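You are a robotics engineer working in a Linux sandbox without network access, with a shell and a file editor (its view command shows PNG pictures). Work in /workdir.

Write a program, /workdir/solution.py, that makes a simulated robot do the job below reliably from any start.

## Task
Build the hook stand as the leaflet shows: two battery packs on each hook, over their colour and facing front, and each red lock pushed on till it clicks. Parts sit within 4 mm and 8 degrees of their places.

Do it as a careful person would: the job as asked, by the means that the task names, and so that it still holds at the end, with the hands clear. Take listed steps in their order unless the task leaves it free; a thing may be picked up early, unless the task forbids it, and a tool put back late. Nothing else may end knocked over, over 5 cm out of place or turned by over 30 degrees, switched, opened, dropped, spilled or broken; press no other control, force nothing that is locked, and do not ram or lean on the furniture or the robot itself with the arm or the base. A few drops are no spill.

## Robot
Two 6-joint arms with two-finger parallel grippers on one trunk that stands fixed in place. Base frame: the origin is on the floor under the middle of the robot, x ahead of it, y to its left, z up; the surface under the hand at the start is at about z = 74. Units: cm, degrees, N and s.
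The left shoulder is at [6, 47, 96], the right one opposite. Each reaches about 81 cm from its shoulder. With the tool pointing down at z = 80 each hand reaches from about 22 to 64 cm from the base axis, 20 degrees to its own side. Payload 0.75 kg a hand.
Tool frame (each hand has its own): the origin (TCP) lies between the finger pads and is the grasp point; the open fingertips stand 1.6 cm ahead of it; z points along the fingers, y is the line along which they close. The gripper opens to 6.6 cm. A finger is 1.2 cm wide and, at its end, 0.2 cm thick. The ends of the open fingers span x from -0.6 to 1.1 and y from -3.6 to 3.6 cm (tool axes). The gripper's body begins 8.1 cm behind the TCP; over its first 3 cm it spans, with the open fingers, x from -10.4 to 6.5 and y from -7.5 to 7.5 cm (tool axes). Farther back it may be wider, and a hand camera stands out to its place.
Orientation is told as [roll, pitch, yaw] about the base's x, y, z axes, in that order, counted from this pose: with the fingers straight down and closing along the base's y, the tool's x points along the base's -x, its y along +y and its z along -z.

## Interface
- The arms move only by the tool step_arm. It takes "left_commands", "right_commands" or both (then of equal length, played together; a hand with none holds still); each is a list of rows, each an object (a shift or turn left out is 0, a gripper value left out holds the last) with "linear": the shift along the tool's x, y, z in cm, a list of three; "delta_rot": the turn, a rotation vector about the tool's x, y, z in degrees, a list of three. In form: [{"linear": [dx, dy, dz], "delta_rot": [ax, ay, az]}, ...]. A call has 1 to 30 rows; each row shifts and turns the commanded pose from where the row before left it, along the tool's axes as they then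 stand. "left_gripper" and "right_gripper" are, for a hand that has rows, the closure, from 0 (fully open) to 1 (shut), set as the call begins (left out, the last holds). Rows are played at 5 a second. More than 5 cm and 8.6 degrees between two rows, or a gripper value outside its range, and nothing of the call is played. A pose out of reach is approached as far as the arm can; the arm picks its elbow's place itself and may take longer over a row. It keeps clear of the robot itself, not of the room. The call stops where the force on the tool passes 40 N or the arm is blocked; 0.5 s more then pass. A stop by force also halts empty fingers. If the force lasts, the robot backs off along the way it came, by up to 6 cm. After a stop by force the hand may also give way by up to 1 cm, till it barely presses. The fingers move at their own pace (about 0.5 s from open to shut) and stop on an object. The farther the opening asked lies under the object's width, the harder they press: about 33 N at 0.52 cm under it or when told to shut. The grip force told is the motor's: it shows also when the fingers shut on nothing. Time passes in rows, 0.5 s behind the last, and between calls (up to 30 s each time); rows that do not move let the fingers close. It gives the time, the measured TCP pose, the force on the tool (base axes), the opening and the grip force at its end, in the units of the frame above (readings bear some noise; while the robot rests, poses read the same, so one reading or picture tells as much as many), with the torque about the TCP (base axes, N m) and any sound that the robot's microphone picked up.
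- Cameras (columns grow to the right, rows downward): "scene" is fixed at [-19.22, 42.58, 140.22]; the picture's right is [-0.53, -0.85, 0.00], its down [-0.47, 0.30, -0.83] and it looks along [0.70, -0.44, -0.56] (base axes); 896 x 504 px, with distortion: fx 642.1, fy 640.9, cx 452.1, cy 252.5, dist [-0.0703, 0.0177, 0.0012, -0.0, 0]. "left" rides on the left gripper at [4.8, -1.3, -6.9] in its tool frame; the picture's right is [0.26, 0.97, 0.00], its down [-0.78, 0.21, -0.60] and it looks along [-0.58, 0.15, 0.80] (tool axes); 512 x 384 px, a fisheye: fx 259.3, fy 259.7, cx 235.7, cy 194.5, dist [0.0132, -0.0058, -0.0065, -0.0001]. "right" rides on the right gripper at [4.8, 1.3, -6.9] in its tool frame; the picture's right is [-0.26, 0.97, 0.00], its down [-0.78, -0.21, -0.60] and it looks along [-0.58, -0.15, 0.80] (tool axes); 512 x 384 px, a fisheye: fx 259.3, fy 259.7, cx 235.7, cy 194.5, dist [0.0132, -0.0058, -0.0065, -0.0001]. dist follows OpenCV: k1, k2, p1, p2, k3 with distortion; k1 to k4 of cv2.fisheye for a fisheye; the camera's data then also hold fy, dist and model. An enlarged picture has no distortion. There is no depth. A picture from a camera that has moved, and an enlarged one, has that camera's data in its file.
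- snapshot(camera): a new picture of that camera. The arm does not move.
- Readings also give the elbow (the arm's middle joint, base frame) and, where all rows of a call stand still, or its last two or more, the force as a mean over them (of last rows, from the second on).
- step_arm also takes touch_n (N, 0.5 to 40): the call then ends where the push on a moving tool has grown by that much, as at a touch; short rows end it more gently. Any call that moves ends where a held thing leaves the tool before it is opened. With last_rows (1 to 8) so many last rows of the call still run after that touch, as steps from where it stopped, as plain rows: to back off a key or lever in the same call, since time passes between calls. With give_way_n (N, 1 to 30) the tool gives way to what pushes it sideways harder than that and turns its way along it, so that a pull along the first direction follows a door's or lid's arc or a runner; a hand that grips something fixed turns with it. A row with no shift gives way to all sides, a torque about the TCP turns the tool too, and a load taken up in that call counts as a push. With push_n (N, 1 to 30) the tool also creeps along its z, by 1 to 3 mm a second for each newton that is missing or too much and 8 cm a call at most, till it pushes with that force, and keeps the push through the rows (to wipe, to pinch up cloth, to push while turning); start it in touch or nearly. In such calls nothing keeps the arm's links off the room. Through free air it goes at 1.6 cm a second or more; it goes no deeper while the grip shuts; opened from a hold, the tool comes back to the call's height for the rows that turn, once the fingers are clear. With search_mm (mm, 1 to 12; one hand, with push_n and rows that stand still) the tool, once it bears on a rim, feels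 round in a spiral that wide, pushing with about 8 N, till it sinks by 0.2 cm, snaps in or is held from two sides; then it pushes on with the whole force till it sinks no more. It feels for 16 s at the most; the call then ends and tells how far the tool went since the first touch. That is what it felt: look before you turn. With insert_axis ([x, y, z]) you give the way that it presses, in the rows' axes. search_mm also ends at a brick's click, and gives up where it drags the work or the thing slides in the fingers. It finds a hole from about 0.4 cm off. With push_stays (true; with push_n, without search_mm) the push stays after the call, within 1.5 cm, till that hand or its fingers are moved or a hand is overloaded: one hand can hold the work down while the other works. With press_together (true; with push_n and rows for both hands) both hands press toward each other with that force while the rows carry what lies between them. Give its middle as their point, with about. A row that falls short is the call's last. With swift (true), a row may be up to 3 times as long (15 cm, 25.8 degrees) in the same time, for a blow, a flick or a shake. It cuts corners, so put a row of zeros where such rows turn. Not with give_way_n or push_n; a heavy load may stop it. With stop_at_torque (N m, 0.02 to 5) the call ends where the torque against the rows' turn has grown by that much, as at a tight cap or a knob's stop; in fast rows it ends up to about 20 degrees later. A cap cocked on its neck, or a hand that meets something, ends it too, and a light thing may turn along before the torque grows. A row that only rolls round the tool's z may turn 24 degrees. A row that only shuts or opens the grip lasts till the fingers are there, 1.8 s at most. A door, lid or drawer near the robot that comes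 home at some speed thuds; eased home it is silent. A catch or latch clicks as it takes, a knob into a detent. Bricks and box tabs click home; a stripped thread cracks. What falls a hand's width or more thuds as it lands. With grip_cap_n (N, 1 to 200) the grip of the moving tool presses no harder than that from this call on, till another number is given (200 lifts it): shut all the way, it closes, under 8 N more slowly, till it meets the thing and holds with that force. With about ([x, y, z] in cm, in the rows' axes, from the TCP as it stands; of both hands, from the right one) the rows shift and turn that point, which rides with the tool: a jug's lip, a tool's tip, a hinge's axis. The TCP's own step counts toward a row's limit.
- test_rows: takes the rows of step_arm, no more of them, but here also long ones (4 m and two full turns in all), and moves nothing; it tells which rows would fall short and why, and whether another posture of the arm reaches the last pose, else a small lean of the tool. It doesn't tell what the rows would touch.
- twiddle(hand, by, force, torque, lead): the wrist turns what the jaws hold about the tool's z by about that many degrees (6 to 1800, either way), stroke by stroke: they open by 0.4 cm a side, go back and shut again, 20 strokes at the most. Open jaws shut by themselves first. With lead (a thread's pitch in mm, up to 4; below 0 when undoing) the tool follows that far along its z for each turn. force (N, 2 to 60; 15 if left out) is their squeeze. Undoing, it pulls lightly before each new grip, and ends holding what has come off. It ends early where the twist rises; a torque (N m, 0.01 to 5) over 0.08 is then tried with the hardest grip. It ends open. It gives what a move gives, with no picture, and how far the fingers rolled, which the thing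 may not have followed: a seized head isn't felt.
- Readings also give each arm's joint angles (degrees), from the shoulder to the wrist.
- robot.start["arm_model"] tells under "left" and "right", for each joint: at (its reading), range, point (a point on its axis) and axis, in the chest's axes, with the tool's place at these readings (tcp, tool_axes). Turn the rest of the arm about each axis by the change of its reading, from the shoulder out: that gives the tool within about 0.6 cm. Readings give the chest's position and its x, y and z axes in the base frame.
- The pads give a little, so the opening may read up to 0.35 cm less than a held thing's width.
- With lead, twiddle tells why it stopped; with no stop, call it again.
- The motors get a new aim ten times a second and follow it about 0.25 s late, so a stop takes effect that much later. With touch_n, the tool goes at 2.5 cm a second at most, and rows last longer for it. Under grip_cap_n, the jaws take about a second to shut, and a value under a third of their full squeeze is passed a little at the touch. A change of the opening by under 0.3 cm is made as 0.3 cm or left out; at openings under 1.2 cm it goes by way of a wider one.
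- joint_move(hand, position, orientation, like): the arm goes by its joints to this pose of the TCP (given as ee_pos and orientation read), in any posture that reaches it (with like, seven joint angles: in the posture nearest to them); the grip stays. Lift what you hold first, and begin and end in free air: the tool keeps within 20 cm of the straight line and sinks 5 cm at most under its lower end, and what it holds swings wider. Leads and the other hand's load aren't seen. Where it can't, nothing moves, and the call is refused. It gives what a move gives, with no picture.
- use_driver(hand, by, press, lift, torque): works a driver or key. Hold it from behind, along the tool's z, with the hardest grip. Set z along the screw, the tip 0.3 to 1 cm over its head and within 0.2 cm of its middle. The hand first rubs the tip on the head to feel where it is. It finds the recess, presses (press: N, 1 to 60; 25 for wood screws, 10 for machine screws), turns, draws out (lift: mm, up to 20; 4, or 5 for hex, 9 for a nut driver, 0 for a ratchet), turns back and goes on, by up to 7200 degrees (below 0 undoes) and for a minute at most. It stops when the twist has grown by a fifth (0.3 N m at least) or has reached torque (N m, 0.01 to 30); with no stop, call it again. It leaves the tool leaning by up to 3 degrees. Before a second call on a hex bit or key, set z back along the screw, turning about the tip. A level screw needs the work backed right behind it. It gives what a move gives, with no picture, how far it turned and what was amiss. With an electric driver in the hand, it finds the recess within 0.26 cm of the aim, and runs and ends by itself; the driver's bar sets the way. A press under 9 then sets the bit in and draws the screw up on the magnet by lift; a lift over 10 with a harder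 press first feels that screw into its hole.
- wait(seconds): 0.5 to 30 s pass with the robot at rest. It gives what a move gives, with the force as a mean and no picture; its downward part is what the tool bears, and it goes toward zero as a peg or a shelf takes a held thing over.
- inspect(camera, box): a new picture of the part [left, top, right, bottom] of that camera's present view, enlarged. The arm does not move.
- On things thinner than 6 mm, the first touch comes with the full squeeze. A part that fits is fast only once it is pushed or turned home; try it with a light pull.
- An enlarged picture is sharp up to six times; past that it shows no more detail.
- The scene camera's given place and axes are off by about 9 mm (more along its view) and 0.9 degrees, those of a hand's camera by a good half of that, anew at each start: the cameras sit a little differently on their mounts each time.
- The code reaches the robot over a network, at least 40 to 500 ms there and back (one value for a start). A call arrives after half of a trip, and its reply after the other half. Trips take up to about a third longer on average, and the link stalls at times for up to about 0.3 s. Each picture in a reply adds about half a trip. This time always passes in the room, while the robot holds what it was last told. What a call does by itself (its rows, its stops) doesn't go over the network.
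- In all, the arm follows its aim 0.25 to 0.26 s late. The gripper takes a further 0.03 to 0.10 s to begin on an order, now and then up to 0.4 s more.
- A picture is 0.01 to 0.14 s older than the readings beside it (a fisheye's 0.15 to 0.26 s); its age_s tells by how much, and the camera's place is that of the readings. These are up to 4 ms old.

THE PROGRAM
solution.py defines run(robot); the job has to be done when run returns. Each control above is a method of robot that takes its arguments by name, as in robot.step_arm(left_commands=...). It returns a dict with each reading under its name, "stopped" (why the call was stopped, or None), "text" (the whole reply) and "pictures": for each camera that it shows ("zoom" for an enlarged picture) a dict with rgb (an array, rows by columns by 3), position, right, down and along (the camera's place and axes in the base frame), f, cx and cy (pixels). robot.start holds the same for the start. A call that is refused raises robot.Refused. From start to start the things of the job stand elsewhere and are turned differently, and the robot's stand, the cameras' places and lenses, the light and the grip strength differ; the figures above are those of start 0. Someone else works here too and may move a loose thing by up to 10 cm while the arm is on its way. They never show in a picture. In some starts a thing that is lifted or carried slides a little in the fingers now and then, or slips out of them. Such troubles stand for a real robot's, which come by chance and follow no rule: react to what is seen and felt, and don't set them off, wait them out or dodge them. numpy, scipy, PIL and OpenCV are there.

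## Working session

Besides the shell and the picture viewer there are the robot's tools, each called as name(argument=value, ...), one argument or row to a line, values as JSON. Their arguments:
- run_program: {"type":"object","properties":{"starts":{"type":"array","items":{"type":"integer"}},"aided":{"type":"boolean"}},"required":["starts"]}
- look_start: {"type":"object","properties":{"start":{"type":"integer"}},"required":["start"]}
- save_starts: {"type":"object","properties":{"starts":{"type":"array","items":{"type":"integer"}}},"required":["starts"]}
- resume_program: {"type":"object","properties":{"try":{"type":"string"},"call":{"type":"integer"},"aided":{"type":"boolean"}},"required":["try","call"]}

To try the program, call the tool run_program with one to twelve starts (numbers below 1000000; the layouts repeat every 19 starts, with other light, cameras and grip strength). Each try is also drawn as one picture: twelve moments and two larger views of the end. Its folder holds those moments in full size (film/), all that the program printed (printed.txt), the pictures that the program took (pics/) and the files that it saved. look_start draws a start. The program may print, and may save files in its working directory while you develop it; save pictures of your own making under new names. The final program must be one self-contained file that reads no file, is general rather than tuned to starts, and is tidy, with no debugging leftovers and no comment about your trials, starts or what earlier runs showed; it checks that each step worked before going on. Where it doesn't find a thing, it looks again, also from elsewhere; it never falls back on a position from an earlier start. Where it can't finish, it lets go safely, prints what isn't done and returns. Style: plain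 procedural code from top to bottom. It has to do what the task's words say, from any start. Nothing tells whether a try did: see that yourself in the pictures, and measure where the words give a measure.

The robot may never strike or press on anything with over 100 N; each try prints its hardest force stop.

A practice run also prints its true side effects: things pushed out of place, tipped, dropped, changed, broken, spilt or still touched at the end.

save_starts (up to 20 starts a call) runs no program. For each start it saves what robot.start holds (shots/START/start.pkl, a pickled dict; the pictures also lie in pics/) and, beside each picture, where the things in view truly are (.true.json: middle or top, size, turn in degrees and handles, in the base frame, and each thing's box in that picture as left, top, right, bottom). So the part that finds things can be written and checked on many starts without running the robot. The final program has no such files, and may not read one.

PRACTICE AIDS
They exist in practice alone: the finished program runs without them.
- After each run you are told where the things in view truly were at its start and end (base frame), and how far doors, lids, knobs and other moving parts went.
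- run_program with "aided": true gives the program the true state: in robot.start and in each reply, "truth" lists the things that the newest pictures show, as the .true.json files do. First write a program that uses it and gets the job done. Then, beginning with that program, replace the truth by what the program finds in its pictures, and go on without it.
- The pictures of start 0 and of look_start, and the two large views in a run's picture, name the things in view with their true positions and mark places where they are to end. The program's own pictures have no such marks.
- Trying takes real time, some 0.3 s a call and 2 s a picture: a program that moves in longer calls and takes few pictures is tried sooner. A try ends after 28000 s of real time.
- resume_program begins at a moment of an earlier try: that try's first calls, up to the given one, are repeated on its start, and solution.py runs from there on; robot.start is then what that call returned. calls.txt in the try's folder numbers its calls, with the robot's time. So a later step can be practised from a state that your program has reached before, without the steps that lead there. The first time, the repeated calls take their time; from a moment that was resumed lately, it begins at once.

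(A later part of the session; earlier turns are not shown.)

```bash
cd /workdir/src; cat b_vision.py
```

```text
# ---------------------------------------------------------------- the estimate
#
# w['nodes'] is a tree of frames.  Each node has six errors in the filter, whose covariance is w['P']:
# for an arm its joints' zero errors, for a camera or a thing a twist in its own frame.

def tool_reading(reply, hand):
    T = pose(reply[hand + '_ee_pos'])
    T[:3, :3] = Rotation.from_euler('xyz', reply[hand + '_orientation'], degrees=True).as_matrix() @ TOOL_DOWN
    return T


def camera_reading(picture):
    T = pose(picture['position'])
    T[:3, :3] = Rotation.from_matrix(np.c_[picture['right'], picture['down'], picture['along']]).as_matrix()
    return T


def take_readings(w, reply):
    w['heard'] += str(reply.get('heard', ''))
    for hand in SIDE:
        arm = w['nodes'][hand]
        arm['tool'] = tool_reading(reply, hand)
        arm['width'] = reply[hand + '_gripper_width']
        before = arm.get('q')
        arm['q'] = np.delete(reply[hand + '_joint angles'], 2)
        if before is not None:
            travel = np.minimum(np.abs(arm['q'] - before).sum() / 60, 1)
            w['P'][arm['slot'], arm['slot']] += travel * np.diag([0.04, 0.04, 0.04, 0.08, 0.08, 0.08]) ** 2
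        exact = inverse(hand, arm['tool'])
        if np.abs(exact - arm['q']).max() < 0.4:
            arm['q'] = exact


def add_node(w, name, spread, **fields):
    n = len(w['P'])
    w['P'] = np.pad(w['P'], (0, 6))
    w['P'][n:, n:] = np.diag(np.square(spread))
    w['nodes'][name] = dict(fields, slot=slice(n, n + 6))


def frame(w, name):
    """A node's pose in the base frame, and how that pose's twist (in base axes) follows from the filter's errors."""
    if name is None:
        return np.eye(4), np.zeros((6, len(w['P'])))
    node = w['nodes'][name]
    T, J = frame(w, node['parent'])
    if name in SIDE:
        T = forward(name, node['q'] + node['zero']) @ inv(forward(name, node['q'])) @ node['tool']
        J[:, node['slot']] = adjoint(T) @ screws(name, node['q'] + node['zero'])
    else:
        T = T @ node['T']
        J[:, node['slot']] = adjoint(T)
    return T, J


def where(w, name, seen_from=None):
    return inv(frame(w, seen_from)[0]) @ frame(w, name)[0]


def relative(w, name, seen_from):
    """The pose of a node in another's frame, and how its twist (in its own axes) follows from the filter's errors."""
    (A, JA), (B, JB) = frame(w, seen_from), frame(w, name)
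    return inv(A) @ B, adjoint(inv(B)) @ (JB - JA)


def correct(w, H, information, pull):
    """Kalman update by a measurement of H @ errors, given as its information matrix and vector."""
    gain = w['P'] @ H.T @ inv(np.eye(len(H)) + information @ H @ w['P'] @ H.T)
    errors = gain @ pull
    w['P'] -= gain @ information @ H @ w['P']
    w['P'] = (w['P'] + w['P'].T) / 2
    for name, node in w['nodes'].items():
        if name in SIDE:
            node['zero'] = node['zero'] + errors[node['slot']]
        else:
            node['T'] = node['T'] @ untwist(errors[node['slot']])


def covariance(node, spread, about):
    """Of a thing that moves by this spread in its parent's axes, turning about a point of its own."""
    A = adjoint(pose(about) @ inv(pose(-node['T'][:3, 3]) @ node['T']))
    return A @ np.diag(np.square(spread)) @ A.T


def loosen(w, name, spread, about=(0, 0, 0)):
    node = w['nodes'][name]
    w['P'][node['slot'], node['slot']] += covariance(node, spread, about)


def mishap(w, name):
    """The covariance of a thing's pose after a slide in the fingers or a nudge."""
    node = w['nodes'][name]
    if node['parent'] in SIDE:
        return covariance(node, (3, 9, 3, 0.5, 0.05, 0.5), w['nodes'][node['parent']]['grasp']['point'])
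    if name == 'stand':
        return covariance(node, (0.05, 0.05, 3, 0.6, 0.6, 0.01), (0, 0, 0))
    spread = {'kit': (1, 1, 5, 0.6, 0.6, 0.05), 'stand': (1, 1, 0.3, 0.05, 0.2, 0.6), 'crossbar': (3, 3, 3, 0.1, 0.4, 0.4)}
    return covariance(node, spread.get(node['parent'], (3, 3, 5, 0.5, 0.1, 0.1)), (0, 0, 0))


def attach(w, name, parent):
    """From now on the thing moves with another parent."""
    node = w['nodes'][name]
    T, H = relative(w, name, parent)
    F = np.eye(len(w['P']))
    F[node['slot']] = H
    w['P'] = F @ w['P'] @ F.T
    node.update(parent=parent, T=T)


def put(w, name, parent, T, spread):
    """Forgets what was known of a thing's pose and sets it anew."""
    node = w['nodes'][name]
    w['P'][node['slot']] = 0
    w['P'][:, node['slot']] = 0
    node.update(parent=parent, T=T)
    loosen(w, name, spread)


def gripper_bodies(hand, T, width):
    return [(hand, FINGER[s], T @ pose((0, s * width / 2, 0))) for s in (1, -1)] + [(hand, PALM[hand], T)]


def arm_bodies(w, hand):
    arm = w['nodes'][hand]
    shoulder, elbow, _ = arm_frames(hand, arm['q'] + arm['zero'])
    return gripper_bodies(hand, where(w, hand), arm['width']) + [(hand, LINK, shoulder), (hand, LINK, elbow)]


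def is_lost(w, name):
    return name is not None and (w['nodes'][name].get('lost', False) or is_lost(w, w['nodes'][name]['parent']))


def thing_bodies(w, leave_out=()):
    return [(name, node['shape'], where(w, name)) for name, node in w['nodes'].items()
            if 'shape' in node and not is_lost(w, name) and name not in leave_out]


def all_bodies(w):
    return thing_bodies(w) + arm_bodies(w, 'left') + arm_bodies(w, 'right')


# ---------------------------------------------------------------- fitting outlines to pictures

def tint(rgb):
    """Two colour ratios and the (played down) brightness, all as logarithms."""
    log = np.log(rgb + np.float32(0.04))
    return np.stack([log[..., 0] - log[..., 1], log[..., 2] - log[..., 1], 0.35 * log.mean(-1)], -1)


TINTS = tint(np.array(list(COLOURS.values())))


def project(picture, points):
    return points[..., :2] / np.maximum(points[..., 2:], 1e-3) * picture['f'] + picture['centre']


def pixels(image, at):
    at = at.astype(np.float32)
    return cv2.remap(image, at[..., 0], at[..., 1], cv2.INTER_LINEAR, borderMode=cv2.BORDER_REPLICATE)


def outline(picture, camera, scene, body, spacing):
    """Points on a body's visible outline, with outward normals (camera frame), expected contrast and likely error."""
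    name, shape, T = body
    M = inv(camera) @ T
    a, b = carry(M, shape['a']), carry(M, shape['b'])
    n1, n2 = shape['n1'] @ M[:3, :3].T, shape['n2'] @ M[:3, :3].T
    facing1, facing2 = (n1 * unit(a)).sum(1), (n2 * unit(a)).sum(1)
    crease = shape['crease'] & (np.maximum(facing1, facing2) < -0.15)
    good = ((facing1 * facing2 < 0) | crease) & (shape['material'][shape['solid']] > TABLE)
    (height, width), f, (cx, cy) = picture['image'].shape[:2], picture['f'], picture['centre']
    start, end = np.zeros(len(a)), np.ones(len(a))
    for border in ((f, 0, cx - 4), (-f, 0, width - 5 - cx), (0, f, cy - 4), (0, -f, height - 5 - cy)):
        da, db = a @ border, b @ border
        crossing = da / np.where(da == db, 1e-9, da - db)
        good &= (da > 0) | (db > 0)
        start = np.where(da < 0, np.maximum(start, crossing), start)
        end = np.where(db < 0, np.minimum(end, crossing), end)
    edge = np.nonzero(good & (end > start))[0]
    a, b = (a + start[:, None] * (b - a))[edge], (a + end[:, None] * (b - a))[edge]
    lengths = norm(project(picture, a) - project(picture, b), axis=1)
    total = np.floor(np.cumsum(lengths) / np.clip(lengths.sum() / 45, 5, spacing) + 0.5).astype(int)
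    count = np.diff(total, prepend=0)
    k = np.repeat(np.arange(len(edge)), count)
    if not len(k):
        return None
    a, b, edge = a[k], b[k], edge[k]
    u = (np.arange(len(k)) - (total - count)[k] + 0.5) / count[k]
    X = a + (u * a[:, 2] / (u * a[:, 2] + (1 - u) * b[:, 2]))[:, None] * (b - a)
    N = unit(np.cross(a, b))
    N *= np.sign((N * (n1 + n2)[edge]).sum(1))[:, None]
    beside = X + np.maximum(1.5 * X[:, 2:] / f, 0.04) * N
    own = (scene['owner'] == name).argmax() + shape['solid'][edge]
    t, hit = cast(scene, camera[:3, 3], np.vstack([X, beside]) @ camera[:3, :3].T, np.r_[own, own])
    gap = (t.reshape(2, -1) - 1) * norm(X, axis=1)
    material, behind = scene['material'][own], np.where(hit < 0, VAGUE, scene['material'][hit])[len(X):]
    keep = (gap[0] > -0.03) & (gap[1] > -0.3) & ((behind != material) | crease[edge])
    if not keep.any():
        return None
    contrast = unit(TINTS[material] - TINTS[behind]) * ((behind != VAGUE) & ~crease[edge])[:, None]
    return X[keep], N[keep], contrast[keep], EDGE_ERROR[material[keep], None]


def edges_near(picture, X, N, contrast, reach):
    """Along each outline point's normal: the distances (pixels) and merits of the five best edges within reach."""
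    stride = 1 + reach // 45
    image = picture['image'] if stride == 1 else cv2.GaussianBlur(picture['image'], (0, 0), 0.7 * stride)
    at, normal = project(picture, X), unit(N[:, :2]) * stride
    d = np.arange(-(reach // stride) - 3, reach // stride + 4)
    line = at[:, None] + d[:, None] * normal[:, None]
    profile = np.mean([pixels(image, line + s * (normal[:, None, ::-1] * [1, -1])) for s in (-3, -1, 1, 3)], 0)
    inside, outside = (profile[:, :-4] + profile[:, 1:-3]) / 2, (profile[:, 3:-1] + profile[:, 4:]) / 2
    step = norm((inside - outside) @ np.float32([[1, 0, 0.2], [-1, -1, 0.2], [0, 1, 0.2]]), axis=2)
    before, here, after = step[:, :-2], step[:, 1:-1], step[:, 2:]
    peak = (here > before) & (here >= after)
    distance = d[3:-3] + peak * 0.5 * (before - after) / np.minimum(before + after - 2 * here, -1e-9)
    change = (tint(inside) - tint(outside))[:, 1:-1]
    strength = (change ** 2).sum(2)
    agreement = np.where(contrast.any(1)[:, None], (unit(change) * contrast[:, None]).sum(2), 0.5)
    merit = peak * strength / (strength + 0.05 ** 2) * np.clip(0.4 + 0.8 * agreement, 0.1, 1)
    best = np.argsort(-merit, 1)[:, :5]
    return stride * np.take_along_axis(distance, best, 1), np.take_along_axis(merit, best, 1)


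def edge_matches(view, move, root, search, reach):
    """For a view of a group that is moved by so much: its outline points' rows of the fit, or None if it is hidden."""
    picture, camera, group, others = view
    T = group[0][2]
    bodies = [(name, shape, T @ move @ inv(T) @ B) for name, shape, B in group]
    scene = scenery(bodies + others)
    found = [o for o in (outline(picture, camera, scene, body, picture['spacing']) for body in bodies) if o]
    if sum(len(o[0]) for o in found) < 8:
        return None
    X, N, contrast, error = map(np.vstack, zip(*found))
    M, scale = inv(T @ move) @ camera, picture['f'] / X[:, 2] / norm(N[:, :2], axis=1)
    gradient = (N * scale[:, None]) @ M[:3, :3].T
    J = np.c_[np.radians(np.cross(carry(M, X), gradient)), gradient]
    reach = int(np.clip(reach or search * np.percentile(norm(J @ root, axis=1), 80) + 4, 5, 160))
    distance, merit = edges_near(picture, X, N, contrast, reach + int(2 * np.max(error[:, 0] * scale)))
    alike = ((N @ N.T > 0.9) & (norm(X[:, None] - X, axis=2) < 4)).sum(1)
    return {'J': J, 'distance': distance, 'merit': merit, 'error': error[:, 0] * scale, 'alike': alike,
            'reach': np.full(len(X), reach)}


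def fit(views, prior, start=np.zeros(6), search=3.0):
    """Moves a rigid group of bodies onto the edges in some pictures.

    A view is (picture, camera's pose, the group, other bodies); the prior is the covariance of the group's twists
    against each view's camera.  Returns those twists, the information that the edges give on them, the number of
    outline points and the share of them that lie on an edge; or None if too little of the group is in view.
    """
    moves, root = untwist(np.tile(start, (len(views), 1))), np.linalg.cholesky(prior)
    blocks, unity = np.split(np.eye(len(prior)), len(views)), np.eye(len(prior))
    random = np.random.default_rng(0)
    reaches = [None] * len(views)
    for attempt in range(6):
        rows = [edge_matches(view, move, block @ root, search, reach) for view, move, block, reach in zip(views, moves, blocks, reaches)]
        if not any(rows):
            return None
        J = np.vstack([row['J'] @ block for row, block in zip(rows, blocks) if row])
        distance, merit, error, alike, reach = (np.concatenate([row[key] for row in rows if row])
                                                for key in ('distance', 'merit', 'error', 'alike', 'reach'))
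        W, share, sharp = J @ root, np.minimum((3 / alike) ** 0.5, 1), np.maximum(0.8 * error, 1.2)
        so_far = solve(root, twist(moves).ravel())
        x = random.normal(size=(min(reach.max() ** 2 // 4, 300), len(prior)))
        x *= min(np.median(reach / norm(W, axis=1)) / 4, 1) if attempt else search / 3
        x[0] = 0
        for blur in np.geomspace(np.maximum(reach / 5, 1.25 * sharp), sharp, 4 if reach.max() < 8 else 12):
            miss = distance - (x @ W.T)[..., None]
            match = merit * np.exp(-0.5 * (miss / blur[:, None]) ** 2)
            total = match.sum(2) + 0.15
            best = np.argsort(((x + so_far) ** 2).sum(1) - np.log(total) @ share)[:max(len(x) // 2, 3)]
            x, miss, match, total = x[best], miss[best], match[best], total[best]
            inlier, off = match.sum(2) / total, (match * miss).sum(2) / total
            weight, pull = inlier * share / (2 * blur ** 2), off * share / (2 * blur ** 2)
            step = solve((W.T * weight[:, None]) @ W + unity, (pull @ W - x - so_far)[..., None])[..., 0]
            x = x + step
        moves = moves @ untwist((root @ x[0]).reshape(-1, 6))
        if reach.max() == 5 and np.abs(W @ x[0]).max() < 2.5:
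            break
        reaches = [row and row['reach'][0] / 2.5 or 5 for row in rows]
    found, trust = twist(moves).ravel(), 1 / (3 + alike * error ** 2)
    information = (J.T * inlier[0] * trust) @ J
    pull = information @ (found - root @ step[0]) + (off[0] * trust) @ J
    likely = solve(root, solve(information + inv(prior), pull))
    return {'twist': found.reshape(-1, 6), 'information': information, 'pull': pull, 'surprise': likely @ likely,
            'points': len(J), 'support': inlier[0] @ share / share.sum() / 0.87}


def measure(w, pictures, names, least_support=0.55, suspect=False):
    """Fits the named things, as one rigid group, to the pictures, and corrects the estimate if they are there.

    A suspect thing that fits badly is also tried as if it had slid or been nudged.
    """
    bodies = all_bodies(w)
    if names[0] in SIDE:
        group = [(names[0], finger_pair(w['nodes'][names[0]]['width']), where(w, names[0]))]
    else:
        group = [body for name in names for body in bodies if body[0] == name]
    others = [body for body in bodies if body[0] not in names]
    views = [(picture, where(w, picture['camera']), group, others) for picture in pictures]
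    H = np.vstack([relative(w, names[0], picture['camera'])[1] for picture in pictures])
    radius = np.clip(np.ptp(group[0][1]['points'], axis=0).max() / 2, 1, 25)
    floor = np.diag(np.tile(np.repeat([np.degrees(0.03 / radius), 0.03], 3), len(views)) ** 2) * len(names) ** 0.5
    prior = H @ w['P'] @ H.T + floor
    result = fit(views, prior)
    if suspect and result and result['points'] > 12 and (result['support'] < 0.85 or result['surprise'] > 14):
        slack, slot = mishap(w, names[0]), w['nodes'][names[0]]['slot']
        wide = prior + np.kron(np.ones((len(views), len(views))), slack)
        best, needed = None, max(result['support'] + (0.08 if result['surprise'] < 14 else 0), 0.72)
        starts = np.random.default_rng(0).multivariate_normal(np.zeros(6), slack, 12 if needed < 0.86 else 0)
        for start in [result['twist'][0], *starts]:
            moved = fit(views, wide, start, 1.5)
            if moved and moved['support'] > needed and moved['points'] > 0.7 * result['points']:
                best, needed = moved, moved['support'] + 0.02
                if needed > 0.9:
                    break
        if best:
            w['P'][slot, slot] += slack
            result = dict(best, jumped=True)
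    if result and result['support'] >= least_support:
        floor = floor + np.diag(np.repeat(0.06 * norm(result['twist'].reshape(-1, 3), axis=1), 3) ** 2)
        soften = inv(np.eye(len(H)) + result['information'] @ floor)
        correct(w, H, soften @ result['information'], soften @ result['pull'])
    return result


def lens_pixels(lens, points):
    """Where points (camera frame) lie in a camera's plain picture."""
    off_axis = norm(points[:, :2], axis=1, keepdims=True)
    angle = np.arctan2(off_axis, points[:, 2:])
    if lens['model'] != 'fisheye':
        angle = np.tan(np.minimum(angle, 1.0))
    return unit(points[:, :2]) * angle * (1 + lens['dist'][0] * angle ** 2) * lens['f'] + [lens['cx'], lens['cy']]


def take_picture(w, eye, points=None):
    """An enlarged picture of these points (base frame), or of all that the camera sees."""
    camera = eye + ' camera'
    lens = w['nodes'][camera]['lens']
    size = np.array(lens['rgb'].shape[1::-1])
    low, high = (np.zeros(2), size) if eye == 'scene' else (np.array([40, 0]), np.array([430, 330]))
    if points is not None:
        points = carry(inv(where(w, camera)), points)
        at = np.clip(lens_pixels(lens, points), low, high)
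        margin = 6 + lens['f'] / norm(points, axis=1).mean()
        middle, half = (at.min(0) + at.max(0)) / 2, max(np.ptp(at, axis=0).max() / 2 + margin, 45)
        low, high = np.maximum(middle - half, low), np.minimum(middle + half, high)
    reply = w['robot'].inspect(camera=eye, box=[int(v) for v in (*low, *high)])
    zoom = reply['pictures']['zoom']
    if 'left_ee_pos' in reply:
        take_readings(w, reply)
    return {'camera': camera, 'f': zoom['f'], 'centre': np.array([zoom['cx'], zoom['cy']]) - 0.25,
            'image': cv2.GaussianBlur(zoom['rgb'].astype(np.float32) / 255, (0, 0), 0.8),
            'spacing': 7 if points is None else 10}


def observe(w, pictures, suspects=()):
    """Corrects the estimate by all things in pictures that were taken together; returns each one's support."""
    things = [body[0] for body in thing_bodies(w)]
    for picture in pictures:
        T, H = relative(w, 'kit', picture['camera'])
        if np.sqrt(np.trace((H @ w['P'] @ H.T)[3:, 3:])) / norm(T[:3, 3]) * picture['f'] > 6:
            measure(w, [picture], [name for name in things if w['nodes'][name]['parent'] not in SIDE], 0.45)
    support = {}
    for name in sorted(things, key=lambda n: (n not in ('stand', 'kit'), n in suspects)):
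        result = measure(w, pictures, [name], suspect=name in suspects or name == 'stand')
        if result:
            support[name] = result['support']
    return support
```

```bash
cd /workdir/src; cat d_job.py e_steps.py
```

```text
# ---------------------------------------------------------------- finding the kit

def likeness(picture, material):
    """For each pixel, from 0 to 1: how much it looks like this strong colour."""
    colour, wanted = tint(picture['image'])[..., :2], TINTS[MATERIALS.index(material), :2]
    along = colour @ wanted / (wanted @ wanted)
    across = colour @ (wanted[::-1] * [1, -1]) / (wanted @ wanted) / np.maximum(along, 0.5)
    return (np.clip((along - 0.45) / 0.25, 0, 1) * np.exp(-(across / 0.35) ** 2)).astype(np.float32)


def find_kit(w, eye):
    """Slides the kit's pattern of coloured things over the table till it matches a picture; True if its outlines fit."""
    picture = take_picture(w, eye)
    marks = [(colour, (-11.2, y, 0.6)) for colour, y in LABELS.items()] + [('red', (-13.5, y, 0.9)) for y in RACK_PLACES]
    marks += [(colour, (x, y, 7)) for x, y, colour in PACK_SLOTS]
    grid = box(np.arange(35, 80), np.arange(-25, 26), np.arange(-15, 16, 5))
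    places = pose(grid * [1, 1, 0] + [0, 0, BOARD_TOP], grid * [0, 0, 1])
    blur = picture['f'] * (0.015 if eye == 'scene' else 0.05)
    at = project(picture, carry(inv(where(w, picture['camera'])) @ places, np.array([point for _, point in marks])))
    seen = ((at > 0) & (at < picture['image'].shape[1::-1])).all(2)
    score = 0
    for colour in {colour for colour, _ in marks}:
        near = np.sqrt(cv2.GaussianBlur(likeness(picture, colour), (0, 0), blur)).clip(0, 0.5) * 2
        score = score + (pixels(near, at) * seen)[:, [c == colour for c, _ in marks]].sum(1)
    put(w, 'kit', None, places[score.argmax()], (0.05, 0.05, 2.5, 1.5, 1.5, 0.1))
    result = measure(w, [picture], [body[0] for body in thing_bodies(w)], 0.68)
    return bool(result) and result['support'] >= 0.68


def start_world(robot):
    w = {'robot': robot, 'nodes': {}, 'P': np.zeros((0, 0)), 'heard': ''}
    for hand in SIDE:
        add_node(w, hand, (0.7, 0.7, 0.7, 2.2, 2.2, 2.2), parent=None, zero=np.zeros(6))
    take_readings(w, robot.start)
    for eye, lens in robot.start['pictures'].items():
        parent = eye if eye in SIDE else None
        mount = inv(w['nodes'][eye]['tool'] if parent else np.eye(4)) @ camera_reading(lens)
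        spread = (0.4, 0.4, 0.4, 0.35, 0.35, 0.7) if parent else (0.7, 0.7, 0.7, 0.6, 0.6, 1.3)
        add_node(w, eye + ' camera', spread, parent=parent, T=mount, mount=mount, lens=lens)
    add_node(w, 'kit', np.zeros(6), parent=None, T=pose((55, 0, BOARD_TOP)), shape=make_shape(kit_solids(), 5))
    add_node(w, 'stand', (0.03, 0.03, 0.5, 0.2, 0.2, 0.02), parent='kit', T=pose((-0.53, 0, 0)), shape=make_shape(stand_solids(), 5))

    def add_part(name, kind, solids, at, spread):
        add_node(w, name, spread, parent='kit', T=pose(at), shape=make_shape(solids), kind=kind)

    bar = make_kind(bar_solids(), 'bar', spin('z', (0, 180)))
    hook = make_kind(hook_solids(), 'hook', spin('z', (0,)))
    pack = make_kind(pack_solids('teal'), 'pack', spin('z', (0,)))
    lock = make_kind(lock_solids(), 'lock', spin('x', np.arange(0, 360, 22.5)))
    add_part('crossbar', bar, bar_solids(), (-20, 0, 0), (0.1, 1, 0.5, 0.15, 0.4, 0.03))
    for k, y in enumerate(RACK_PLACES):
        add_part('hook %d' % (k + 1), hook, hook_solids(), (3.5, y, 5.53), (0.5, 1.5, 1.5, 0.08, 0.3, 0.08))
        add_part('lock %d' % (k + 1), lock, lock_solids(), (-13.5, y, 0.9), (0.1, 0.5, 3, 0.25, 0.15, 0.03))
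    for x, y, colour in PACK_SLOTS:
        name = '%s pack %d' % (colour, 1 + ('%s pack 1' % colour in w['nodes']))
        add_part(name, pack, pack_solids(colour), (x, y, 4.75), (0.3, 1.5, 1.5, 0.1, 0.4, 0.04))
    return w


SURVEY = [((46, 14, 79, 0, 87, 31), 6.6), ((59, 10, 91, -14, 58, 104), 1.5),
          ((42, -4, 107, -6, 42, -140), 4.0), ((25, -1, 98, 0, 82, 25), 6.6)]


def survey(w):
    """Finds the kit, then learns the errors of both arms and of all cameras from a few views of it.

    The crossbar, and any part that these views do not show in its holder, is left to be searched for.
    """
    w['nodes']['crossbar']['lost'] = True
    for hand in SIDE:
        reset_aim(w, hand)
    found = find_kit(w, 'scene')
    for hand in SIDE:
        rest(w, hand)
    found = found or find_kit(w, 'scene')
    for hand, (posture, _) in itertools.product(SIDE, SURVEY):
        if not found:
            travel(w, hand, np.array(posture, float))
            found = find_kit(w, hand)
            rest(w, hand)
    if not found:
        raise Setback('the kit is nowhere to be seen')
    seen = [observe(w, [take_picture(w, 'scene')])]
    for hand in SIDE:
        for posture, opening in SURVEY:
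            travel(w, hand, np.array(posture, float), **{hand + '_gripper': 1 - opening / FULL_OPENING})
            picture = take_picture(w, hand)
            measure(w, [picture], [hand])
            seen.append(observe(w, [picture]))
        rest(w, hand)
    for name, node in w['nodes'].items():
        if 'kind' in node and np.median([support[name] for support in seen if name in support] or 0) < 0.6:
            node['lost'] = True


# ---------------------------------------------------------------- looking

def points_of(w, *names):
    return np.vstack([carry(where(w, name), w['nodes'][name]['shape']['points']) for name in names])


def look(w, eyes, *names, points=None):
    """Corrects the estimate by pictures of these things; returns the first one's support (None: not in view)."""
    points = points_of(w, names[0]) if points is None else points
    return observe(w, [take_picture(w, eye, points) for eye in eyes], names).get(names[0])


def confirm(w, eyes, *names, **options):
    support = look(w, eyes, *names, **options)
    if support is not None and support < 0.6:
        raise Setback('the %s is not where it was thought to be' % names[0])


def share_seen(scene, eye, points):
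    return (cast(scene, eye, points - eye)[0] > 1 - 0.8 / norm(points - eye, axis=1)).mean()


def aim_camera(w, hand, points, unlike=(), busy=(), overview=False):
    """Moves a hand to where its camera has a free view of the points, from a side unlike these directions.

    It keeps clear of the busy bodies, too, and for an overview it stays high.  Returns whether it found such a place.
    """
    target = (points.min(0) + points.max(0)) / 2
    ahead = np.array([(-4, 0, 21), (-7, 0, 28)] if overview else [(3.5, 0, 12), (3.5, 0, 20)])
    choices = box(np.arange(-180, 180, 22.5), np.arange(0, 46 if overview else 91, 15), (0, 90, 180, 270))
    tools = pose(target) @ spin('z', choices[:, 0]) @ spin('y', -choices[:, 1]) @ DOWN @ spin('z', choices[:, 2])
    tools = (tools[:, None] @ pose(-ahead)).reshape(-1, 4, 4)
    q, eyes = inverse(hand, tools), (tools @ w['nodes'][hand + ' camera']['T'])[:, :3, 3]
    costs = 0.6 * strain(q) + np.abs(q - joints(w, hand)).max(1) / 300
    costs[overview & (tools[:, 2, 3] < BOARD_TOP + 21)] = np.inf
    for direction in unlike:
        costs += 2 * (unit(target - eyes) @ direction) ** 4
    scene = obstacles(w, hand, more=busy)
    some = points[::max(len(points) // 30, 1)]
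    for k in np.argsort(costs)[:min(200, np.isfinite(costs).sum())]:
        costs[k] -= 1 + 5 * share_seen(scene, eyes[k], some)
    for k in np.argsort(costs)[:min(80, np.isfinite(costs).sum())]:
        if arm_room(hand, q[k:k + 1], *hand_points(hand, w['nodes'][hand]['width']), scene)[0] > 1.8:
            travel(w, hand, q[k])
            return True
    return False


def view_of(w, eye, points):
    return unit(points.mean(0) - where(w, eye + ' camera')[:3, 3])


# ---------------------------------------------------------------- handling parts

SQUEEZE = {'bar': 200, 'hook': 200, 'lock': 200, 'pack': 14}


def rename_frame(w, name, symmetry):
    """Describes a held part by its frame turned by one of its symmetries."""
    node = w['nodes'][name]
    w['nodes'][node['parent']]['grasp'] = turned(w['nodes'][node['parent']]['grasp'], symmetry)
    F = np.eye(len(w['P']))
    F[node['slot'], node['slot']] = adjoint(symmetry)
    w['P'] = F @ w['P'] @ F.T
    node['T'] = node['T'] @ inv(symmetry)


def may_have_slid(w, name, amount=1.0):
    """Admits that a held part may have turned or shifted between the pads."""
    hand = w['nodes'][name]['parent']
    loosen(w, name, amount * np.array([0.7, 2, 0.7, 0.1, 0.03, 0.1]), w['nodes'][hand]['grasp']['point'])


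def clamp(w, hand, name, grasp):
    """The shut pads have centred the part; along them it keeps its place."""
    off = twist(where(w, name, hand) @ grasp.get('approach', grasp['tool'])) * [0, 1, 0, 1, 0, 1]
    w['nodes'][hand]['grasp'] = grasp
    put(w, name, hand, untwist(off) @ inv(grasp['tool']), np.zeros(6))
    loosen(w, name, np.array([1.5, 2, 1.5, 0.15, 0.07, 0.15]) * (2 if 'approach' in grasp else 1), grasp['point'])


def still_holds(w, hand):
    arm = w['nodes'][hand]
    return held_by(w, hand) is not None and arm['width'] > max(arm['grasp']['width'] - 0.7, 0.1)


def open_and_back_off(w, hand, grasp):
    """Opens the hand, wider than it came if there is room for that, and draws it back."""
    scene, q = obstacles(w, hand), inverse(hand, backed_off(where(w, hand), np.array([0, 2, BACK_OFF])))
    openings = np.minimum(opening_for(grasp) + np.array([0, 0.8, 1.6]), FULL_OPENING)
    rooms = [arm_room(hand, q, *hand_points(hand, opening), scene).min() for opening in openings]
    set_grip(w, hand, openings[np.argmax(np.array(rooms) + 0.1 * openings)])
    go_straight(w, hand, backed_off(where(w, hand)), step=1.0)


def let_go(w, hand, name, parent):
    """Opens the hand, leaves the part with its new parent and backs off."""
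    attach(w, name, parent)
    open_and_back_off(w, hand, w['nodes'][hand]['grasp'])


def grip(w, hand, name, grasp):
    """Closes the hand on a part that rests somewhere or that the other hand holds."""
    node = w['nodes'][name]
    giver = node['parent'] if node['parent'] in SIDE else None
    eyes, tool = (hand, giver or 'scene'), grasp.get('approach', grasp['tool'])
    set_grip(w, hand, opening_for(grasp))
    travel(w, hand, backed_off(where(w, name) @ tool))
    for distance in (2.0, 0):
        confirm(w, eyes, name)
        settle(w, hand, backed_off(where(w, name) @ tool, distance), within=0.4 if distance else 0.2, step=1.0)
    confirm(w, [hand], name)
    if norm((where(w, hand, name) - tool)[:3, 3]) > 0.2:
        settle(w, hand, where(w, name) @ tool, within=0.15)
    set_grip(w, hand, 0, SQUEEZE[node['kind']['name']])
    if not -0.5 < w['nodes'][hand]['width'] - grasp['width'] < (0.9 if 'approach' in grasp else 0.3):
        open_and_back_off(w, hand, grasp)
        raise Setback('the %s hand missed the %s' % (hand, name))
    clamp(w, hand, name, grasp)
    if giver:
        open_and_back_off(w, giver, w['nodes'][giver]['grasp'])
        may_have_slid(w, name)
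        confirm(w, eyes, name)
        rest(w, giver)


def pick_up(w, hand, name, grasp):
    """Grips a resting part and lifts it out of its holder; lets it be if it jams there."""
    holder = w['nodes'][name]['parent']
    grip(w, hand, name, grasp)
    start = where(w, hand)
    for height in (1.2, 2.2, 3.4):
        go_straight(w, hand, pose((0, 0, height)) @ start, step=0.6, pace=0.8, free=False)
        if where(w, hand)[2, 3] < start[2, 3] + height - 0.6:
            go_straight(w, hand, start, step=0.6, pace=0.8, free=False)
            let_go(w, hand, name, holder)
            loosen(w, name, (2, 3, 2, 0.1, 0.15, 0.3))
            raise Setback('the %s jams' % name)
    may_have_slid(w, name)
    confirm(w, (hand, 'scene'), name)


def put_down(w, hand):
    """Sets what the hand holds on a free place of the board."""
    name, arm = held_by(w, hand), w['nodes'][hand]
    part = w['nodes'][name]
    choices = box((-20, -17), np.arange(-16, 17, 4), np.arange(-180, 180, 22.5))
    turns = spin('z', choices[:, 2])[:, None] @ resting_turns(part['shape'])[0]
    tools = ((where(w, 'kit') @ pose(choices * [1, 1, 0] + [0, 0, 0.25]))[:, None] @ turns).reshape(-1, 4, 4) @ inv(part['T'])
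    q = inverse(hand, pose(np.outer((0, 4), (0, 0, 1))) @ tools[:, None])
    costs, scene = strain(q).max(1) + 3 * tools[:, 2, 2], obstacles(w, hand, [name])
    points, margin = hand_points(hand, opening_for(arm['grasp']))
    points, margin = np.vstack([points, carry(part['T'], part['shape']['points'])]), np.pad(margin, (0, len(part['shape']['points'])))
    for k in np.argsort(costs)[:np.isfinite(costs).sum()]:
        if arm_room(hand, q[k], points, margin, scene).min() > 0.1:
            travel(w, hand, q[k, 1])
            ease(w, hand, pose((0, 0, -0.2)) @ tools[k])
            let_go(w, hand, name, 'kit')
            loosen(w, name, (3, 3, 3, 0.2, 0.2, 0.2))
            return
    raise Setback('there is no place to put the %s down' % name)


def rake(w, name, count=3000):
    """Sets shut fingertips down behind a part and draws it some way toward the open front of the board."""
    points, random = points_of(w, name), np.random.default_rng(0)
    ground, around, everything = points[:, 2].min(), fixtures(w, [name]), fixtures(w)
    body = points[points[:, 2] > ground + 0.6]
    turn, length = random.normal(0, 50, count), random.uniform(2.5, 7, count)
    along = -(where(w, 'kit') @ spin('z', turn))[:, :3, 0]
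    anchors = (body.mean(0) + random.choice(body, count)) / 2
    offsets = body - anchors[:, None]
    ahead = np.einsum('npk,nk->np', offsets, along)
    in_lane = (offsets[..., :2] ** 2).sum(2) - ahead ** 2 < 1
    gap = random.uniform(0.8, 4, count)
    tips = anchors + along * ((ahead * in_lane).min(1) - gap)[:, None]
    lean = spin('z', random.uniform(-100, 100, count)) @ spin('y', -random.uniform(0, 60, count))
    tools = pose(tips) @ lean @ DOWN @ spin('z', random.uniform(0, 360, count)) @ pose((-0.35, 0, -1.6))
    tools[:, 2, 3] += ground + 0.3 - carry(tools, FINGER_SECTIONS[0])[..., 2].min(1)
    strokes = along * (gap + length)[:, None]
    ways = pose(strokes[:, None] * np.c_[[0, 0, 0.5, 1, 1]] + np.outer((3, 0, 0, 0, 3), (0, 0, 1))) @ tools[:, None]
    costs = np.array([strain(inverse(hand, ways)).max(1) for hand in SIDE]) + (turn / 50) ** 2 + 0.4 * (gap - length)
    for k in np.argsort(costs, axis=None)[:np.isfinite(costs).sum()]:
        hand, k = list(SIDE)[k // count], k % count
        q, fist = inverse(hand, ways[k]), hand_points(hand, 0)
        swept = points + np.outer(np.arange(0.5, length[k]), along[k])[:, None] + [0, 0, 0.3]
        if (arm_room(hand, q[:2], *fist, everything).min() > 0.1 and arm_room(hand, q[2:], *fist, around).min() > 0.1
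                and clearance(around, swept).min() > 0):
            break
    else:
        raise Setback('no hand can get at the %s' % name)
    rest(w, OTHER[hand])
    set_grip(w, hand, 0)
    travel(w, hand, q[0])
    confirm(w, (hand, 'scene'), name)
    settle(w, hand, ways[k, 1], within=0.15, step=1.0)
    for T in blend(ways[k, 1], ways[k, 3], 1.5):
        go_straight(w, hand, T, step=0.5, pace=0.6)
        if norm((where(w, hand) - T)[:3, 3]) > 1.0:
            break
    go_straight(w, hand, pose((0, 0, 3) - 0.5 * along[k]) @ where(w, hand), step=1.0)
    put(w, name, 'kit', inv(where(w, 'kit')) @ pose(length[k] * along[k]) @ where(w, name), np.ones(6))


def fetch(w, name, way):
    """Gets the part into a hand that can take it along its way; returns that hand."""
    for _ in range(5):
        holder = w['nodes'][name]['parent']
        cost, chain = plan(w, name, way, first_holds(w, name, False))
        if cost > 12 and holder not in SIDE:
            chain = min((cost, chain), plan(w, name, way, first_holds(w, name, True)), key=lambda entry: entry[0])[1]
        if chain is None:
            if holder in SIDE:
                put_down(w, holder)
            else:
                rake(w, name)
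            raise Setback('no hand can take the %s to its place' % name)
        if holder not in SIDE:
            rest(w, OTHER[chain[0][0]])
            pick_up(w, chain[0][0], name, chain[0][1])
        elif len(chain) > 1:
            hand, grasp, part = chain[1]
            travel(w, holder, part @ inv(w['nodes'][name]['T']))
            may_have_slid(w, name)
            confirm(w, (holder, 'scene'), name)
            grip(w, hand, name, grasp)
        else:
            rename_frame(w, name, inv(chain[0][1]['symmetry']))
            return holder
    raise Setback('the %s goes from hand to hand in vain' % name)


def tool_for(w, name, base, goal):
    """The tool pose that gives the held part this pose in the base's frame."""
    return where(w, base) @ goal @ inv(w['nodes'][name]['T'])


def misses(w, name, base, goal, points):
    """How far these points of the part are from where the goal pose has them, in the base's axes."""
    return carry(where(w, name, base), np.array(points, float)) - carry(goal, np.array(points, float))


def ease(w, hand, T, most=6.0, within=0.17):
    """Moves gently to the tool pose T, pushing with about so many N at most; True if it got there."""
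    arm = w['nodes'][hand]
    drift = arm['drift']
    for _ in range(5):
        reply = go_straight(w, hand, T, step=0.5, pace=0.6)
        there = norm((where(w, hand) - T)[:3, 3]) < within
        if there or norm(reply[hand + '_mean force']) > most:
            break
    arm['drift'] = drift
    return there
```

```bash
cd /workdir/src; cat f_fit.py h_run.py
```

```text
# ---------------------------------------------------------------- mounting parts

# For each kind of part: the points that must be in place, the axes across its way in, the step of that way at
# which it has entered, what to photograph (from its place), and its play there or how it settles when let go.
MOUNTING = {
    'bar': ([(0, -16, 0), (0, 16, 0)], [0, 1], 2, box(span(1), span(17), (0, 7)), (0.05, 0.7, 0.1, 0.04, 0.07, 0.03)),
    'hook': ([(0, -1.2, -2), (0, 1.2, -2)], [0, 1], 4, box((-6, 3), span(4), (-3, 5)), (0.3, 0.5, 1.2, 0.02, 0.08, 0.03)),
    'pack': ([(0, 0, HOLE_MIDDLE)], [1, 2], 2, box((-6.5, 4), span(5), (-3, 7)), (2, 3, 3, 0.15, 0.1, 0.1)),
    'lock': ([(1, 0, 0)], [1, 2], 2, box((-3, 5), span(3.5), span(3.5)), (2, 2, 2, 0.1, 0.1, 0.1))}


def steps_of_job():
    """For each part, in the leaflet's order: what it is mounted on, and its pose there."""
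    hooks = ['hook %d' % (k + 1) for k in range(4)]
    steps = {'crossbar': ('stand', pose((0, 0, BAR_SEAT)))}
    steps.update({hook: ('crossbar', pose((0, y, NOTCH_FLOOR))) for hook, y in zip(hooks, LABELS.values())})
    for turn, x in ((1, -3.05), (2, -5.45)):
        steps.update({'%s pack %d' % (colour, turn): (hook, PEG @ pose((x, 0, -HANG_POINT))) for hook, colour in zip(hooks, LABELS)})
    steps.update({hook.replace('hook', 'lock'): (hook, PEG @ pose((PEG_TIP + 0.08, 0, 0))) for hook in hooks})
    return steps


STEPS = steps_of_job()


def kind_of(w, name):
    return w['nodes'][name]['kind']['name']


def way_in(w, name):
    """A part's poses, in its base's frame, from clear of its place, by the mouth, to home."""
    goal = STEPS[name][1]
    tip, up = PEG_TIP - goal[0, 3], HANG_POINT - HOLE_MIDDLE
    return goal @ pose({
        'bar': [(0, 0, 3.6), (0, 0, 2.5), (0, 0, 1.3), (0, 0, -0.1)],
        'hook': [(-0.3, 0, 3.6), (-0.3, 0, 2.7), (-0.3, 0, 2.05), (0.1, 0, 2.05), (0, 0, 1), (0, 0, -0.1)],
        'pack': [(tip - 1.5, 0, up), (tip - 0.45, 0, up), (tip + 1, 0, up), (0, 0, up), (0, 0, 0.08)],
        'lock': [(-2.6, 0, 0), (-1.5, 0, 0), (-0.4, 0, 0), (0, 0, 0)]}[kind_of(w, name)])


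def distance_from_home(w, name):
    """How far the part's key points and middle are from their places; 20 degrees count as 1 cm."""
    (base, goal), node = STEPS[name], w['nodes'][name]
    points = MOUNTING[kind_of(w, name)][0] + [node['shape']['points'].mean(0)]
    goals = goal @ node['kind']['symmetries']
    turns = norm(twist(inv(goals) @ where(w, name, base))[:, :3] * [len(goals) < 3, 1, 1], axis=1)
    return min(max(norm(misses(w, name, base, G, points), axis=1).max(), turn / 20) for G, turn in zip(goals, turns))


def is_placed(w, name):
    node = w['nodes'][name]
    allowed = 0.6 if kind_of(w, name) == 'lock' and not node.get('clicked') else 0.33
    return node['parent'] == STEPS[name][0] and not node.get('lost') and distance_from_home(w, name) < allowed


def is_done(w, name):
    return is_placed(w, name) and (kind_of(w, name) != 'lock' or w['nodes'][name].get('clicked', False))


def seat(w, name):
    """A bar or hook that is about in its place is taken to sit there, within its play."""
    if name in STEPS and kind_of(w, name) in ('bar', 'hook') and distance_from_home(w, name) < 0.5:
        put(w, name, *STEPS[name], MOUNTING[kind_of(w, name)][4])


def watch(w, name):
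    """Posts the free hand where it sees the held part meet its base; returns the cameras to use."""
    hand, base = w['nodes'][name]['parent'], STEPS[name][0]
    keys, way = np.array(MOUNTING[kind_of(w, name)][0], float), way_in(w, name)
    points = np.vstack([points_of(w, name, base), carry(where(w, base) @ way[1], keys)])
    near = [norm(points[:, None] - carry(T, keys), axis=2).min(1) < 2 for T in (where(w, name), where(w, base) @ way[2])]
    points = points[near[0] | near[1]]
    unlike = [view_of(w, hand, points), 0.8 * view_of(w, 'scene', points)]
    unlike += [np.array([0, 1, 0]), np.array([0, 0, 1])] if kind_of(w, name) == 'bar' else []
    last = tool_for(w, name, base, way[-1])
    busy = [body for T in (last, backed_off(last)) for body in gripper_bodies(hand, T, opening_for(w['nodes'][hand]['grasp']))]
    return (hand, OTHER[hand], 'scene') if aim_camera(w, OTHER[hand], points, unlike, busy) else (hand, 'scene')


def check(w, name, eyes, slid=0.0):
    """Looks at a held part together with its base."""
    base, goal = STEPS[name]
    may_have_slid(w, name, slid)
    confirm(w, eyes, name, base, points=carry(where(w, base) @ goal, MOUNTING[kind_of(w, name)][3]))


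def enter(w, name, eyes):
    """Lines the held part up with the mouth of its place and moves it in a little way."""
    hand, base, way = w['nodes'][name]['parent'], STEPS[name][0], way_in(w, name)
    keys, across, inside = MOUNTING[kind_of(w, name)][:3]
    either_way = w['nodes'][name].get('either way round')
    for _ in range(2 if either_way else 4):
        settle(w, hand, tool_for(w, name, base, way[0]), within=0.3)
        for _ in range(2):
            check(w, name, eyes)
            for _ in range(4):
                off = np.abs(misses(w, name, base, way[1], keys)).max(0)
                if off[across].max() < 0.1 and off.max() < 0.25:
                    break
                go_straight(w, hand, tool_for(w, name, base, way[1]), step=0.7, pace=1.0)
        for stop in way[2:inside + 1]:
            ease(w, hand, tool_for(w, name, base, stop))
        check(w, name, eyes, 1.0)
        print('entered', misses(w, name, base, way[inside], keys).ravel())
        if np.abs(misses(w, name, base, way[inside], keys)).max() < 0.4:
            return
    if either_way:
        rename_frame(w, name, spin('z', 180))
    raise Setback('the %s does not go onto the %s' % (name, base))


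def mount(w, name):
    """Takes a part to its place on its base, by sight and by touch, and checks that it stays there."""
    base, kind, way = STEPS[name][0], kind_of(w, name), way_in(w, name)
    keys, _, inside, _, settling = MOUNTING[kind]
    on_base = w['nodes'][name]['parent'] == base
    if on_base:
        _, hand, grasp = grasps_in_place(w, name, where(w, base) @ way[-2:])[0]
        rest(w, OTHER[hand])
        grip(w, hand, name, grasp)
    else:
        hand = fetch(w, name, where(w, base) @ way)
        rest(w, OTHER[hand])
        travel(w, hand, tool_for(w, name, base, way[0] @ inv(way[1]) @ way[0]))
    seat(w, base)
    eyes = watch(w, name)
    try:
        check(w, name, eyes, 1.0)
        if not on_base:
            enter(w, name, eyes)
        for stop in way[-2:-1] if on_base else way[inside + 1:-1]:
            ease(w, hand, tool_for(w, name, base, stop))
            check(w, name, eyes, 0.5)
        for _ in range(3):
            ease(w, hand, tool_for(w, name, base, way[-1]))
            check(w, name, eyes, 0.5)
            print('placed', twist(inv(STEPS[name][1]) @ where(w, name, base)))
            off = np.abs(misses(w, name, base, way[-1], keys)).max()
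            if off < 0.25:
                break
        if off > 0.5:
            raise Setback('the %s does not go home' % name)
    except Setback:
        if still_holds(w, hand) and on_base:
            let_go(w, hand, name, base)
        elif still_holds(w, hand):
            outside, mouth = (where(w, base) @ way[:2])[:, :3, 3]
            out = unit(outside - mouth)
            ease(w, hand, pose(out * max((outside - where(w, name)[:3, 3]) @ out, 0)) @ where(w, hand))
        raise
    press(w, hand, where(w, hand), (0, 0, 0))
    let_go(w, hand, name, base)
    loosen(w, name, settling, keys[0] if kind == 'pack' else (0, 0, 0))
    seat(w, name)
    support = look(w, eyes, name, base) or 0
    print('final', twist(inv(STEPS[name][1]) @ where(w, name, base)), '%.2f' % support)
    if support < 0.6 or not is_placed(w, name):
        raise Setback('the %s does not sit right' % name)


# ---------------------------------------------------------------- clicking the locks

def posture_bodies(hand, q, width):
    _, elbow, tool = arm_frames(hand, q)
    return gripper_bodies(hand, tool, width) + [(hand, LINK, elbow)]


def stand_holds(w, hand, y):
    """Costs and postures (touching, above) for pressing the stand's foot down with shut fingers, near this y of it."""
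    choices = box(np.arange(-15, 16, 3), np.arange(-90, 91, 22.5), (15, 30, 45), np.arange(0, 360, 45))
    tools = (where(w, 'stand') @ pose(np.outer(choices[:, 0], (0, 1, 0)) + [-10.0, 0, 0.6]) @ spin('z', choices[:, 1])
             @ spin('y', -choices[:, 2]) @ DOWN @ spin('z', choices[:, 3]) @ pose((-0.35, 0, -1.6)))
    q = inverse(hand, pose(np.outer((0, 3.0), (0, 0, 1))) @ tools[:, None])
    costs = strain(q).max(1) + (np.abs(choices[:, 0] - y) / 6) ** 1.5 + choices[:, 2] / 90
    q, costs = q[np.isfinite(costs)], costs[np.isfinite(costs)]
    points, margin = hand_points(hand, 0)
    behind = points[:, 2] < -1
    room = arm_room(hand, q.reshape(-1, 6), points[behind][::3], margin[behind][::3], fixtures(w)).reshape(-1, 2).min(1)
    costs = costs + 3 * (1 - room).clip(0)
    best = [k for k in np.argsort(costs) if room[k] > 0.4][:150]
    return costs[best], q[best]


def plan_click(w, name):
    """The pushing hand, its grasp, and the postures of the other hand, which holds the stand."""
    lock, best = where(w, name), (np.inf, None)
    holds = {hand: stand_holds(w, OTHER[hand], where(w, name, 'stand')[1, 3]) for hand in SIDE}
    for cost, hand, grasp in grasps_in_place(w, name, lock @ pose([(0.4, 0, 0)])):
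        cost += (max(abs(lock[1, 3] - SIDE[hand] * SHOULDER[1]) - 42, 0) / 5) ** 2
        costs, q = holds[hand]
        if len(costs) and cost + costs[0] < best[0]:
            pusher = postures(hand, grasp['tool'], lock[None])
            scene = scenery([body for p in pusher for body in posture_bodies(hand, p, opening_for(grasp))])
            points, margin = hand_points(OTHER[hand], 0)
            room = arm_room(OTHER[hand], q[:, 0], points[::3], margin[::3], scene)
            total = np.where(room > 0.7, cost + costs + 2 * (2 - room), np.inf)
            if total.min() < best[0]:
                best = total.min(), (hand, grasp, q[total.argmin()])
    if best[1] is None:
        raise Setback('the hands have no room to push the %s' % name)
    print('click plan %.1f' % best[0], name, desc([(*best[1][:2], None)]), 'dy %.0f' % abs(lock[1, 3] - SIDE[best[1][0]] * 47), 'hold', carry(inv(where(w, 'stand')) @ forward(OTHER[best[1][0]], best[1][2][0]), np.array([(0.35, 0, 1.6)]))[0].round(0), forward(OTHER[best[1][0]], best[1][2][0])[:3, 2].round(1))
    return best[1]


def click_home(w, name):
    """Pushes a lock that is on its peg, harder and harder till it snaps, while the other hand holds the stand."""
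    hand, grasp, (touching, above) = plan_click(w, name)
    helper, base = OTHER[hand], STEPS[name][0]
    rest(w, hand)
    set_grip(w, helper, 0)
    travel(w, helper, above)
    go_straight(w, helper, forward(helper, touching), step=0.7, pace=0.8, free=False)
    grip(w, hand, name, grasp)
    spot, start, along = where(w, helper), where(w, hand), where(w, base)[:3, 0]
    press(w, helper, spot, (0, 0, -12))
    press(w, helper, pose((spot - where(w, helper))[:3, 3] * [1, 1, -1]) @ spot, (0, 0, -28))
    w['heard'], gone = '', 0
    try:
        for force in np.arange(8, 31, 2.5):
            press(w, hand, pose(gone * along) @ start, force * along)
            gone = (where(w, hand) - start)[:3, 3] @ along
            print('   push', force, np.array(DBG['last'][hand + '_mean force']), (where(w, hand) - start)[:3, 3], np.array(DBG['last'][helper + '_mean force']), (where(w, helper) - spot)[:3, 3])
            if 'snap' in w['heard'] or gone > 1.2:
                break
    finally:
        w['nodes'][name]['clicked'] = 'snap' in w['heard']
        for arm in (hand, helper):
            press(w, arm, where(w, arm), (0, 0, 0))
        let_go(w, hand, name, base)
        go_straight(w, helper, pose((0, 0, 3)) @ where(w, helper), step=1.0)
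        loosen(w, 'stand', (0, 0, 0.7, 0.2, 0.2, 0))
        loosen(w, name, MOUNTING['lock'][4])
    confirm(w, (hand, 'scene'), name, base)
    print('clicked', twist(inv(STEPS[name][1]) @ where(w, name, base)), twist(where(w, 'stand', 'kit')))
    rest(w, hand)
    rest(w, helper)
    if not is_done(w, name):
        raise Setback('the %s has not clicked' % name)


# ---------------------------------------------------------------- the job

TRIES = 10


def withdraw(w, hand):
    """Draws a hand out of a tight place the way that gives it most room, and puts it to rest."""
    arm, load = w['nodes'][hand], held_by(w, hand)
    if arm.get('shut') and not load:
        set_grip(w, hand, min(arm['width'] + 1.7, FULL_OPENING))
    T, scene, body = where(w, hand), obstacles(w, hand, [load]), hand_points(hand, arm['width'])
    if not load and arm_room(hand, joints(w, hand)[None], *body, scene)[0] < 1:
        goals = [backed_off(T), pose((0, 0, 4)) @ T, pose((-4, 0, 0)) @ T, pose((-3, 0, 3)) @ T]
        paths = [inverse(hand, blend(T, goal, 1.0)) for goal in goals]
        rooms = [arm_room(hand, q, *body, scene).mean() if reachable(q, -2).all() else -np.inf for q in paths]
        go_straight(w, hand, goals[np.argmax(rooms)], step=1.0)
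    rest(w, hand)


def free_hands(w):
    """Notes what has slipped out of the fingers and takes both hands out of the way."""
    for hand in SIDE:
        load = held_by(w, hand)
        if load and not still_holds(w, hand):
            attach(w, load, 'kit')
            w['nodes'][load].update({'lost': True, 'either way round': kind_of(w, load) == 'lock'})
    for hand in sorted(SIDE, key=lambda hand: bool(held_by(w, hand))):
        withdraw(w, hand)


def take_stock(w, name):
    """After a setback: makes sure of what the part is to be mounted on, and finds the part itself anew."""
    free_hands(w)
    bases = [STEPS[name][0]]
    while bases[0] in STEPS:
        bases.insert(0, STEPS[bases[0]][0])
    for base in bases:
        if is_lost(w, base) or (look(w, ['scene'], base) or 1) < 0.6:
            search(w, base)
    search(w, name)


def next_step(w):
    return next((name for name in STEPS if not is_done(w, name)), None)


def do_step(w, name):
    for hand in SIDE:
        if held_by(w, hand) not in (None, name):
            put_down(w, hand)
    for other in STEPS:
        if is_lost(w, other):
            search(w, other)
    if not is_placed(w, name):
        mount(w, name)
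    if not is_done(w, name):
        click_home(w, name)


def review(w):
    """Looks over the finished stand; what is not seen in its place counts as lost."""
    for names in (list(STEPS)[k::4] for k in range(1, 5)):
        points = points_of(w, *names)
        hand = 'left' if points[:, 1].mean() > 0 else 'right'
        rest(w, OTHER[hand])
        eyes = ['scene'] + [hand] * aim_camera(w, hand, points, [np.array([1, 0, 0]), np.array([0, 0, 1])])
        support = observe(w, [take_picture(w, eye, points) for eye in eyes])
        print('review', [(name, round(support.get(name, -1), 2), round(distance_from_home(w, name), 2)) for name in names])
        for name in names:
            w['nodes'][name]['lost'] = support.get(name, 1) < 0.5


def build(w):
    """Works through the steps, going back to any that has come undone; returns why it had to stop, if it had to."""
    setbacks, doubtful, reviews = dict.fromkeys(STEPS, 0), None, 0
    while True:
        name = doubtful or next_step(w)
        try:
            if doubtful:
                take_stock(w, doubtful)
                doubtful = None
            elif name:
                do_step(w, name)
                checkpoint(w, name)
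                reviews = -abs(reviews)
            elif -3 < reviews <= 0:
                reviews = 1 - reviews
                review(w)
            else:
                return None
        except Setback as setback:
            print('SETBACK', setback, stamp(), [w['nodes'][h]['width'] for h in SIDE]); checkpoint(w, 'setback %s' % name)
            if name:
                doubtful, setbacks[name] = name, setbacks[name] + 1 + 2 * ('nowhere' in str(setback))
                if setbacks[name] >= TRIES:
                    return setback


def clear_hands(w):
    for _ in range(3):
        try:
            free_hands(w)
            for hand in SIDE:
                if held_by(w, hand):
                    put_down(w, hand)
                    rest(w, hand)
            return
        except Setback as setback:
            print(setback)


def run(robot):
    w = start_world(Spy(robot))
    try:
        survey(w)
        checkpoint(w, 'survey')
        trouble = build(w)
    except Setback as setback:
        trouble = setback
    clear_hands(w)
    left = [name for name in STEPS if not is_done(w, name)]
    say('Not done: %s (%s).' % (', '.join(left), trouble) if left else 'The hook stand is built.', stamp())
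```

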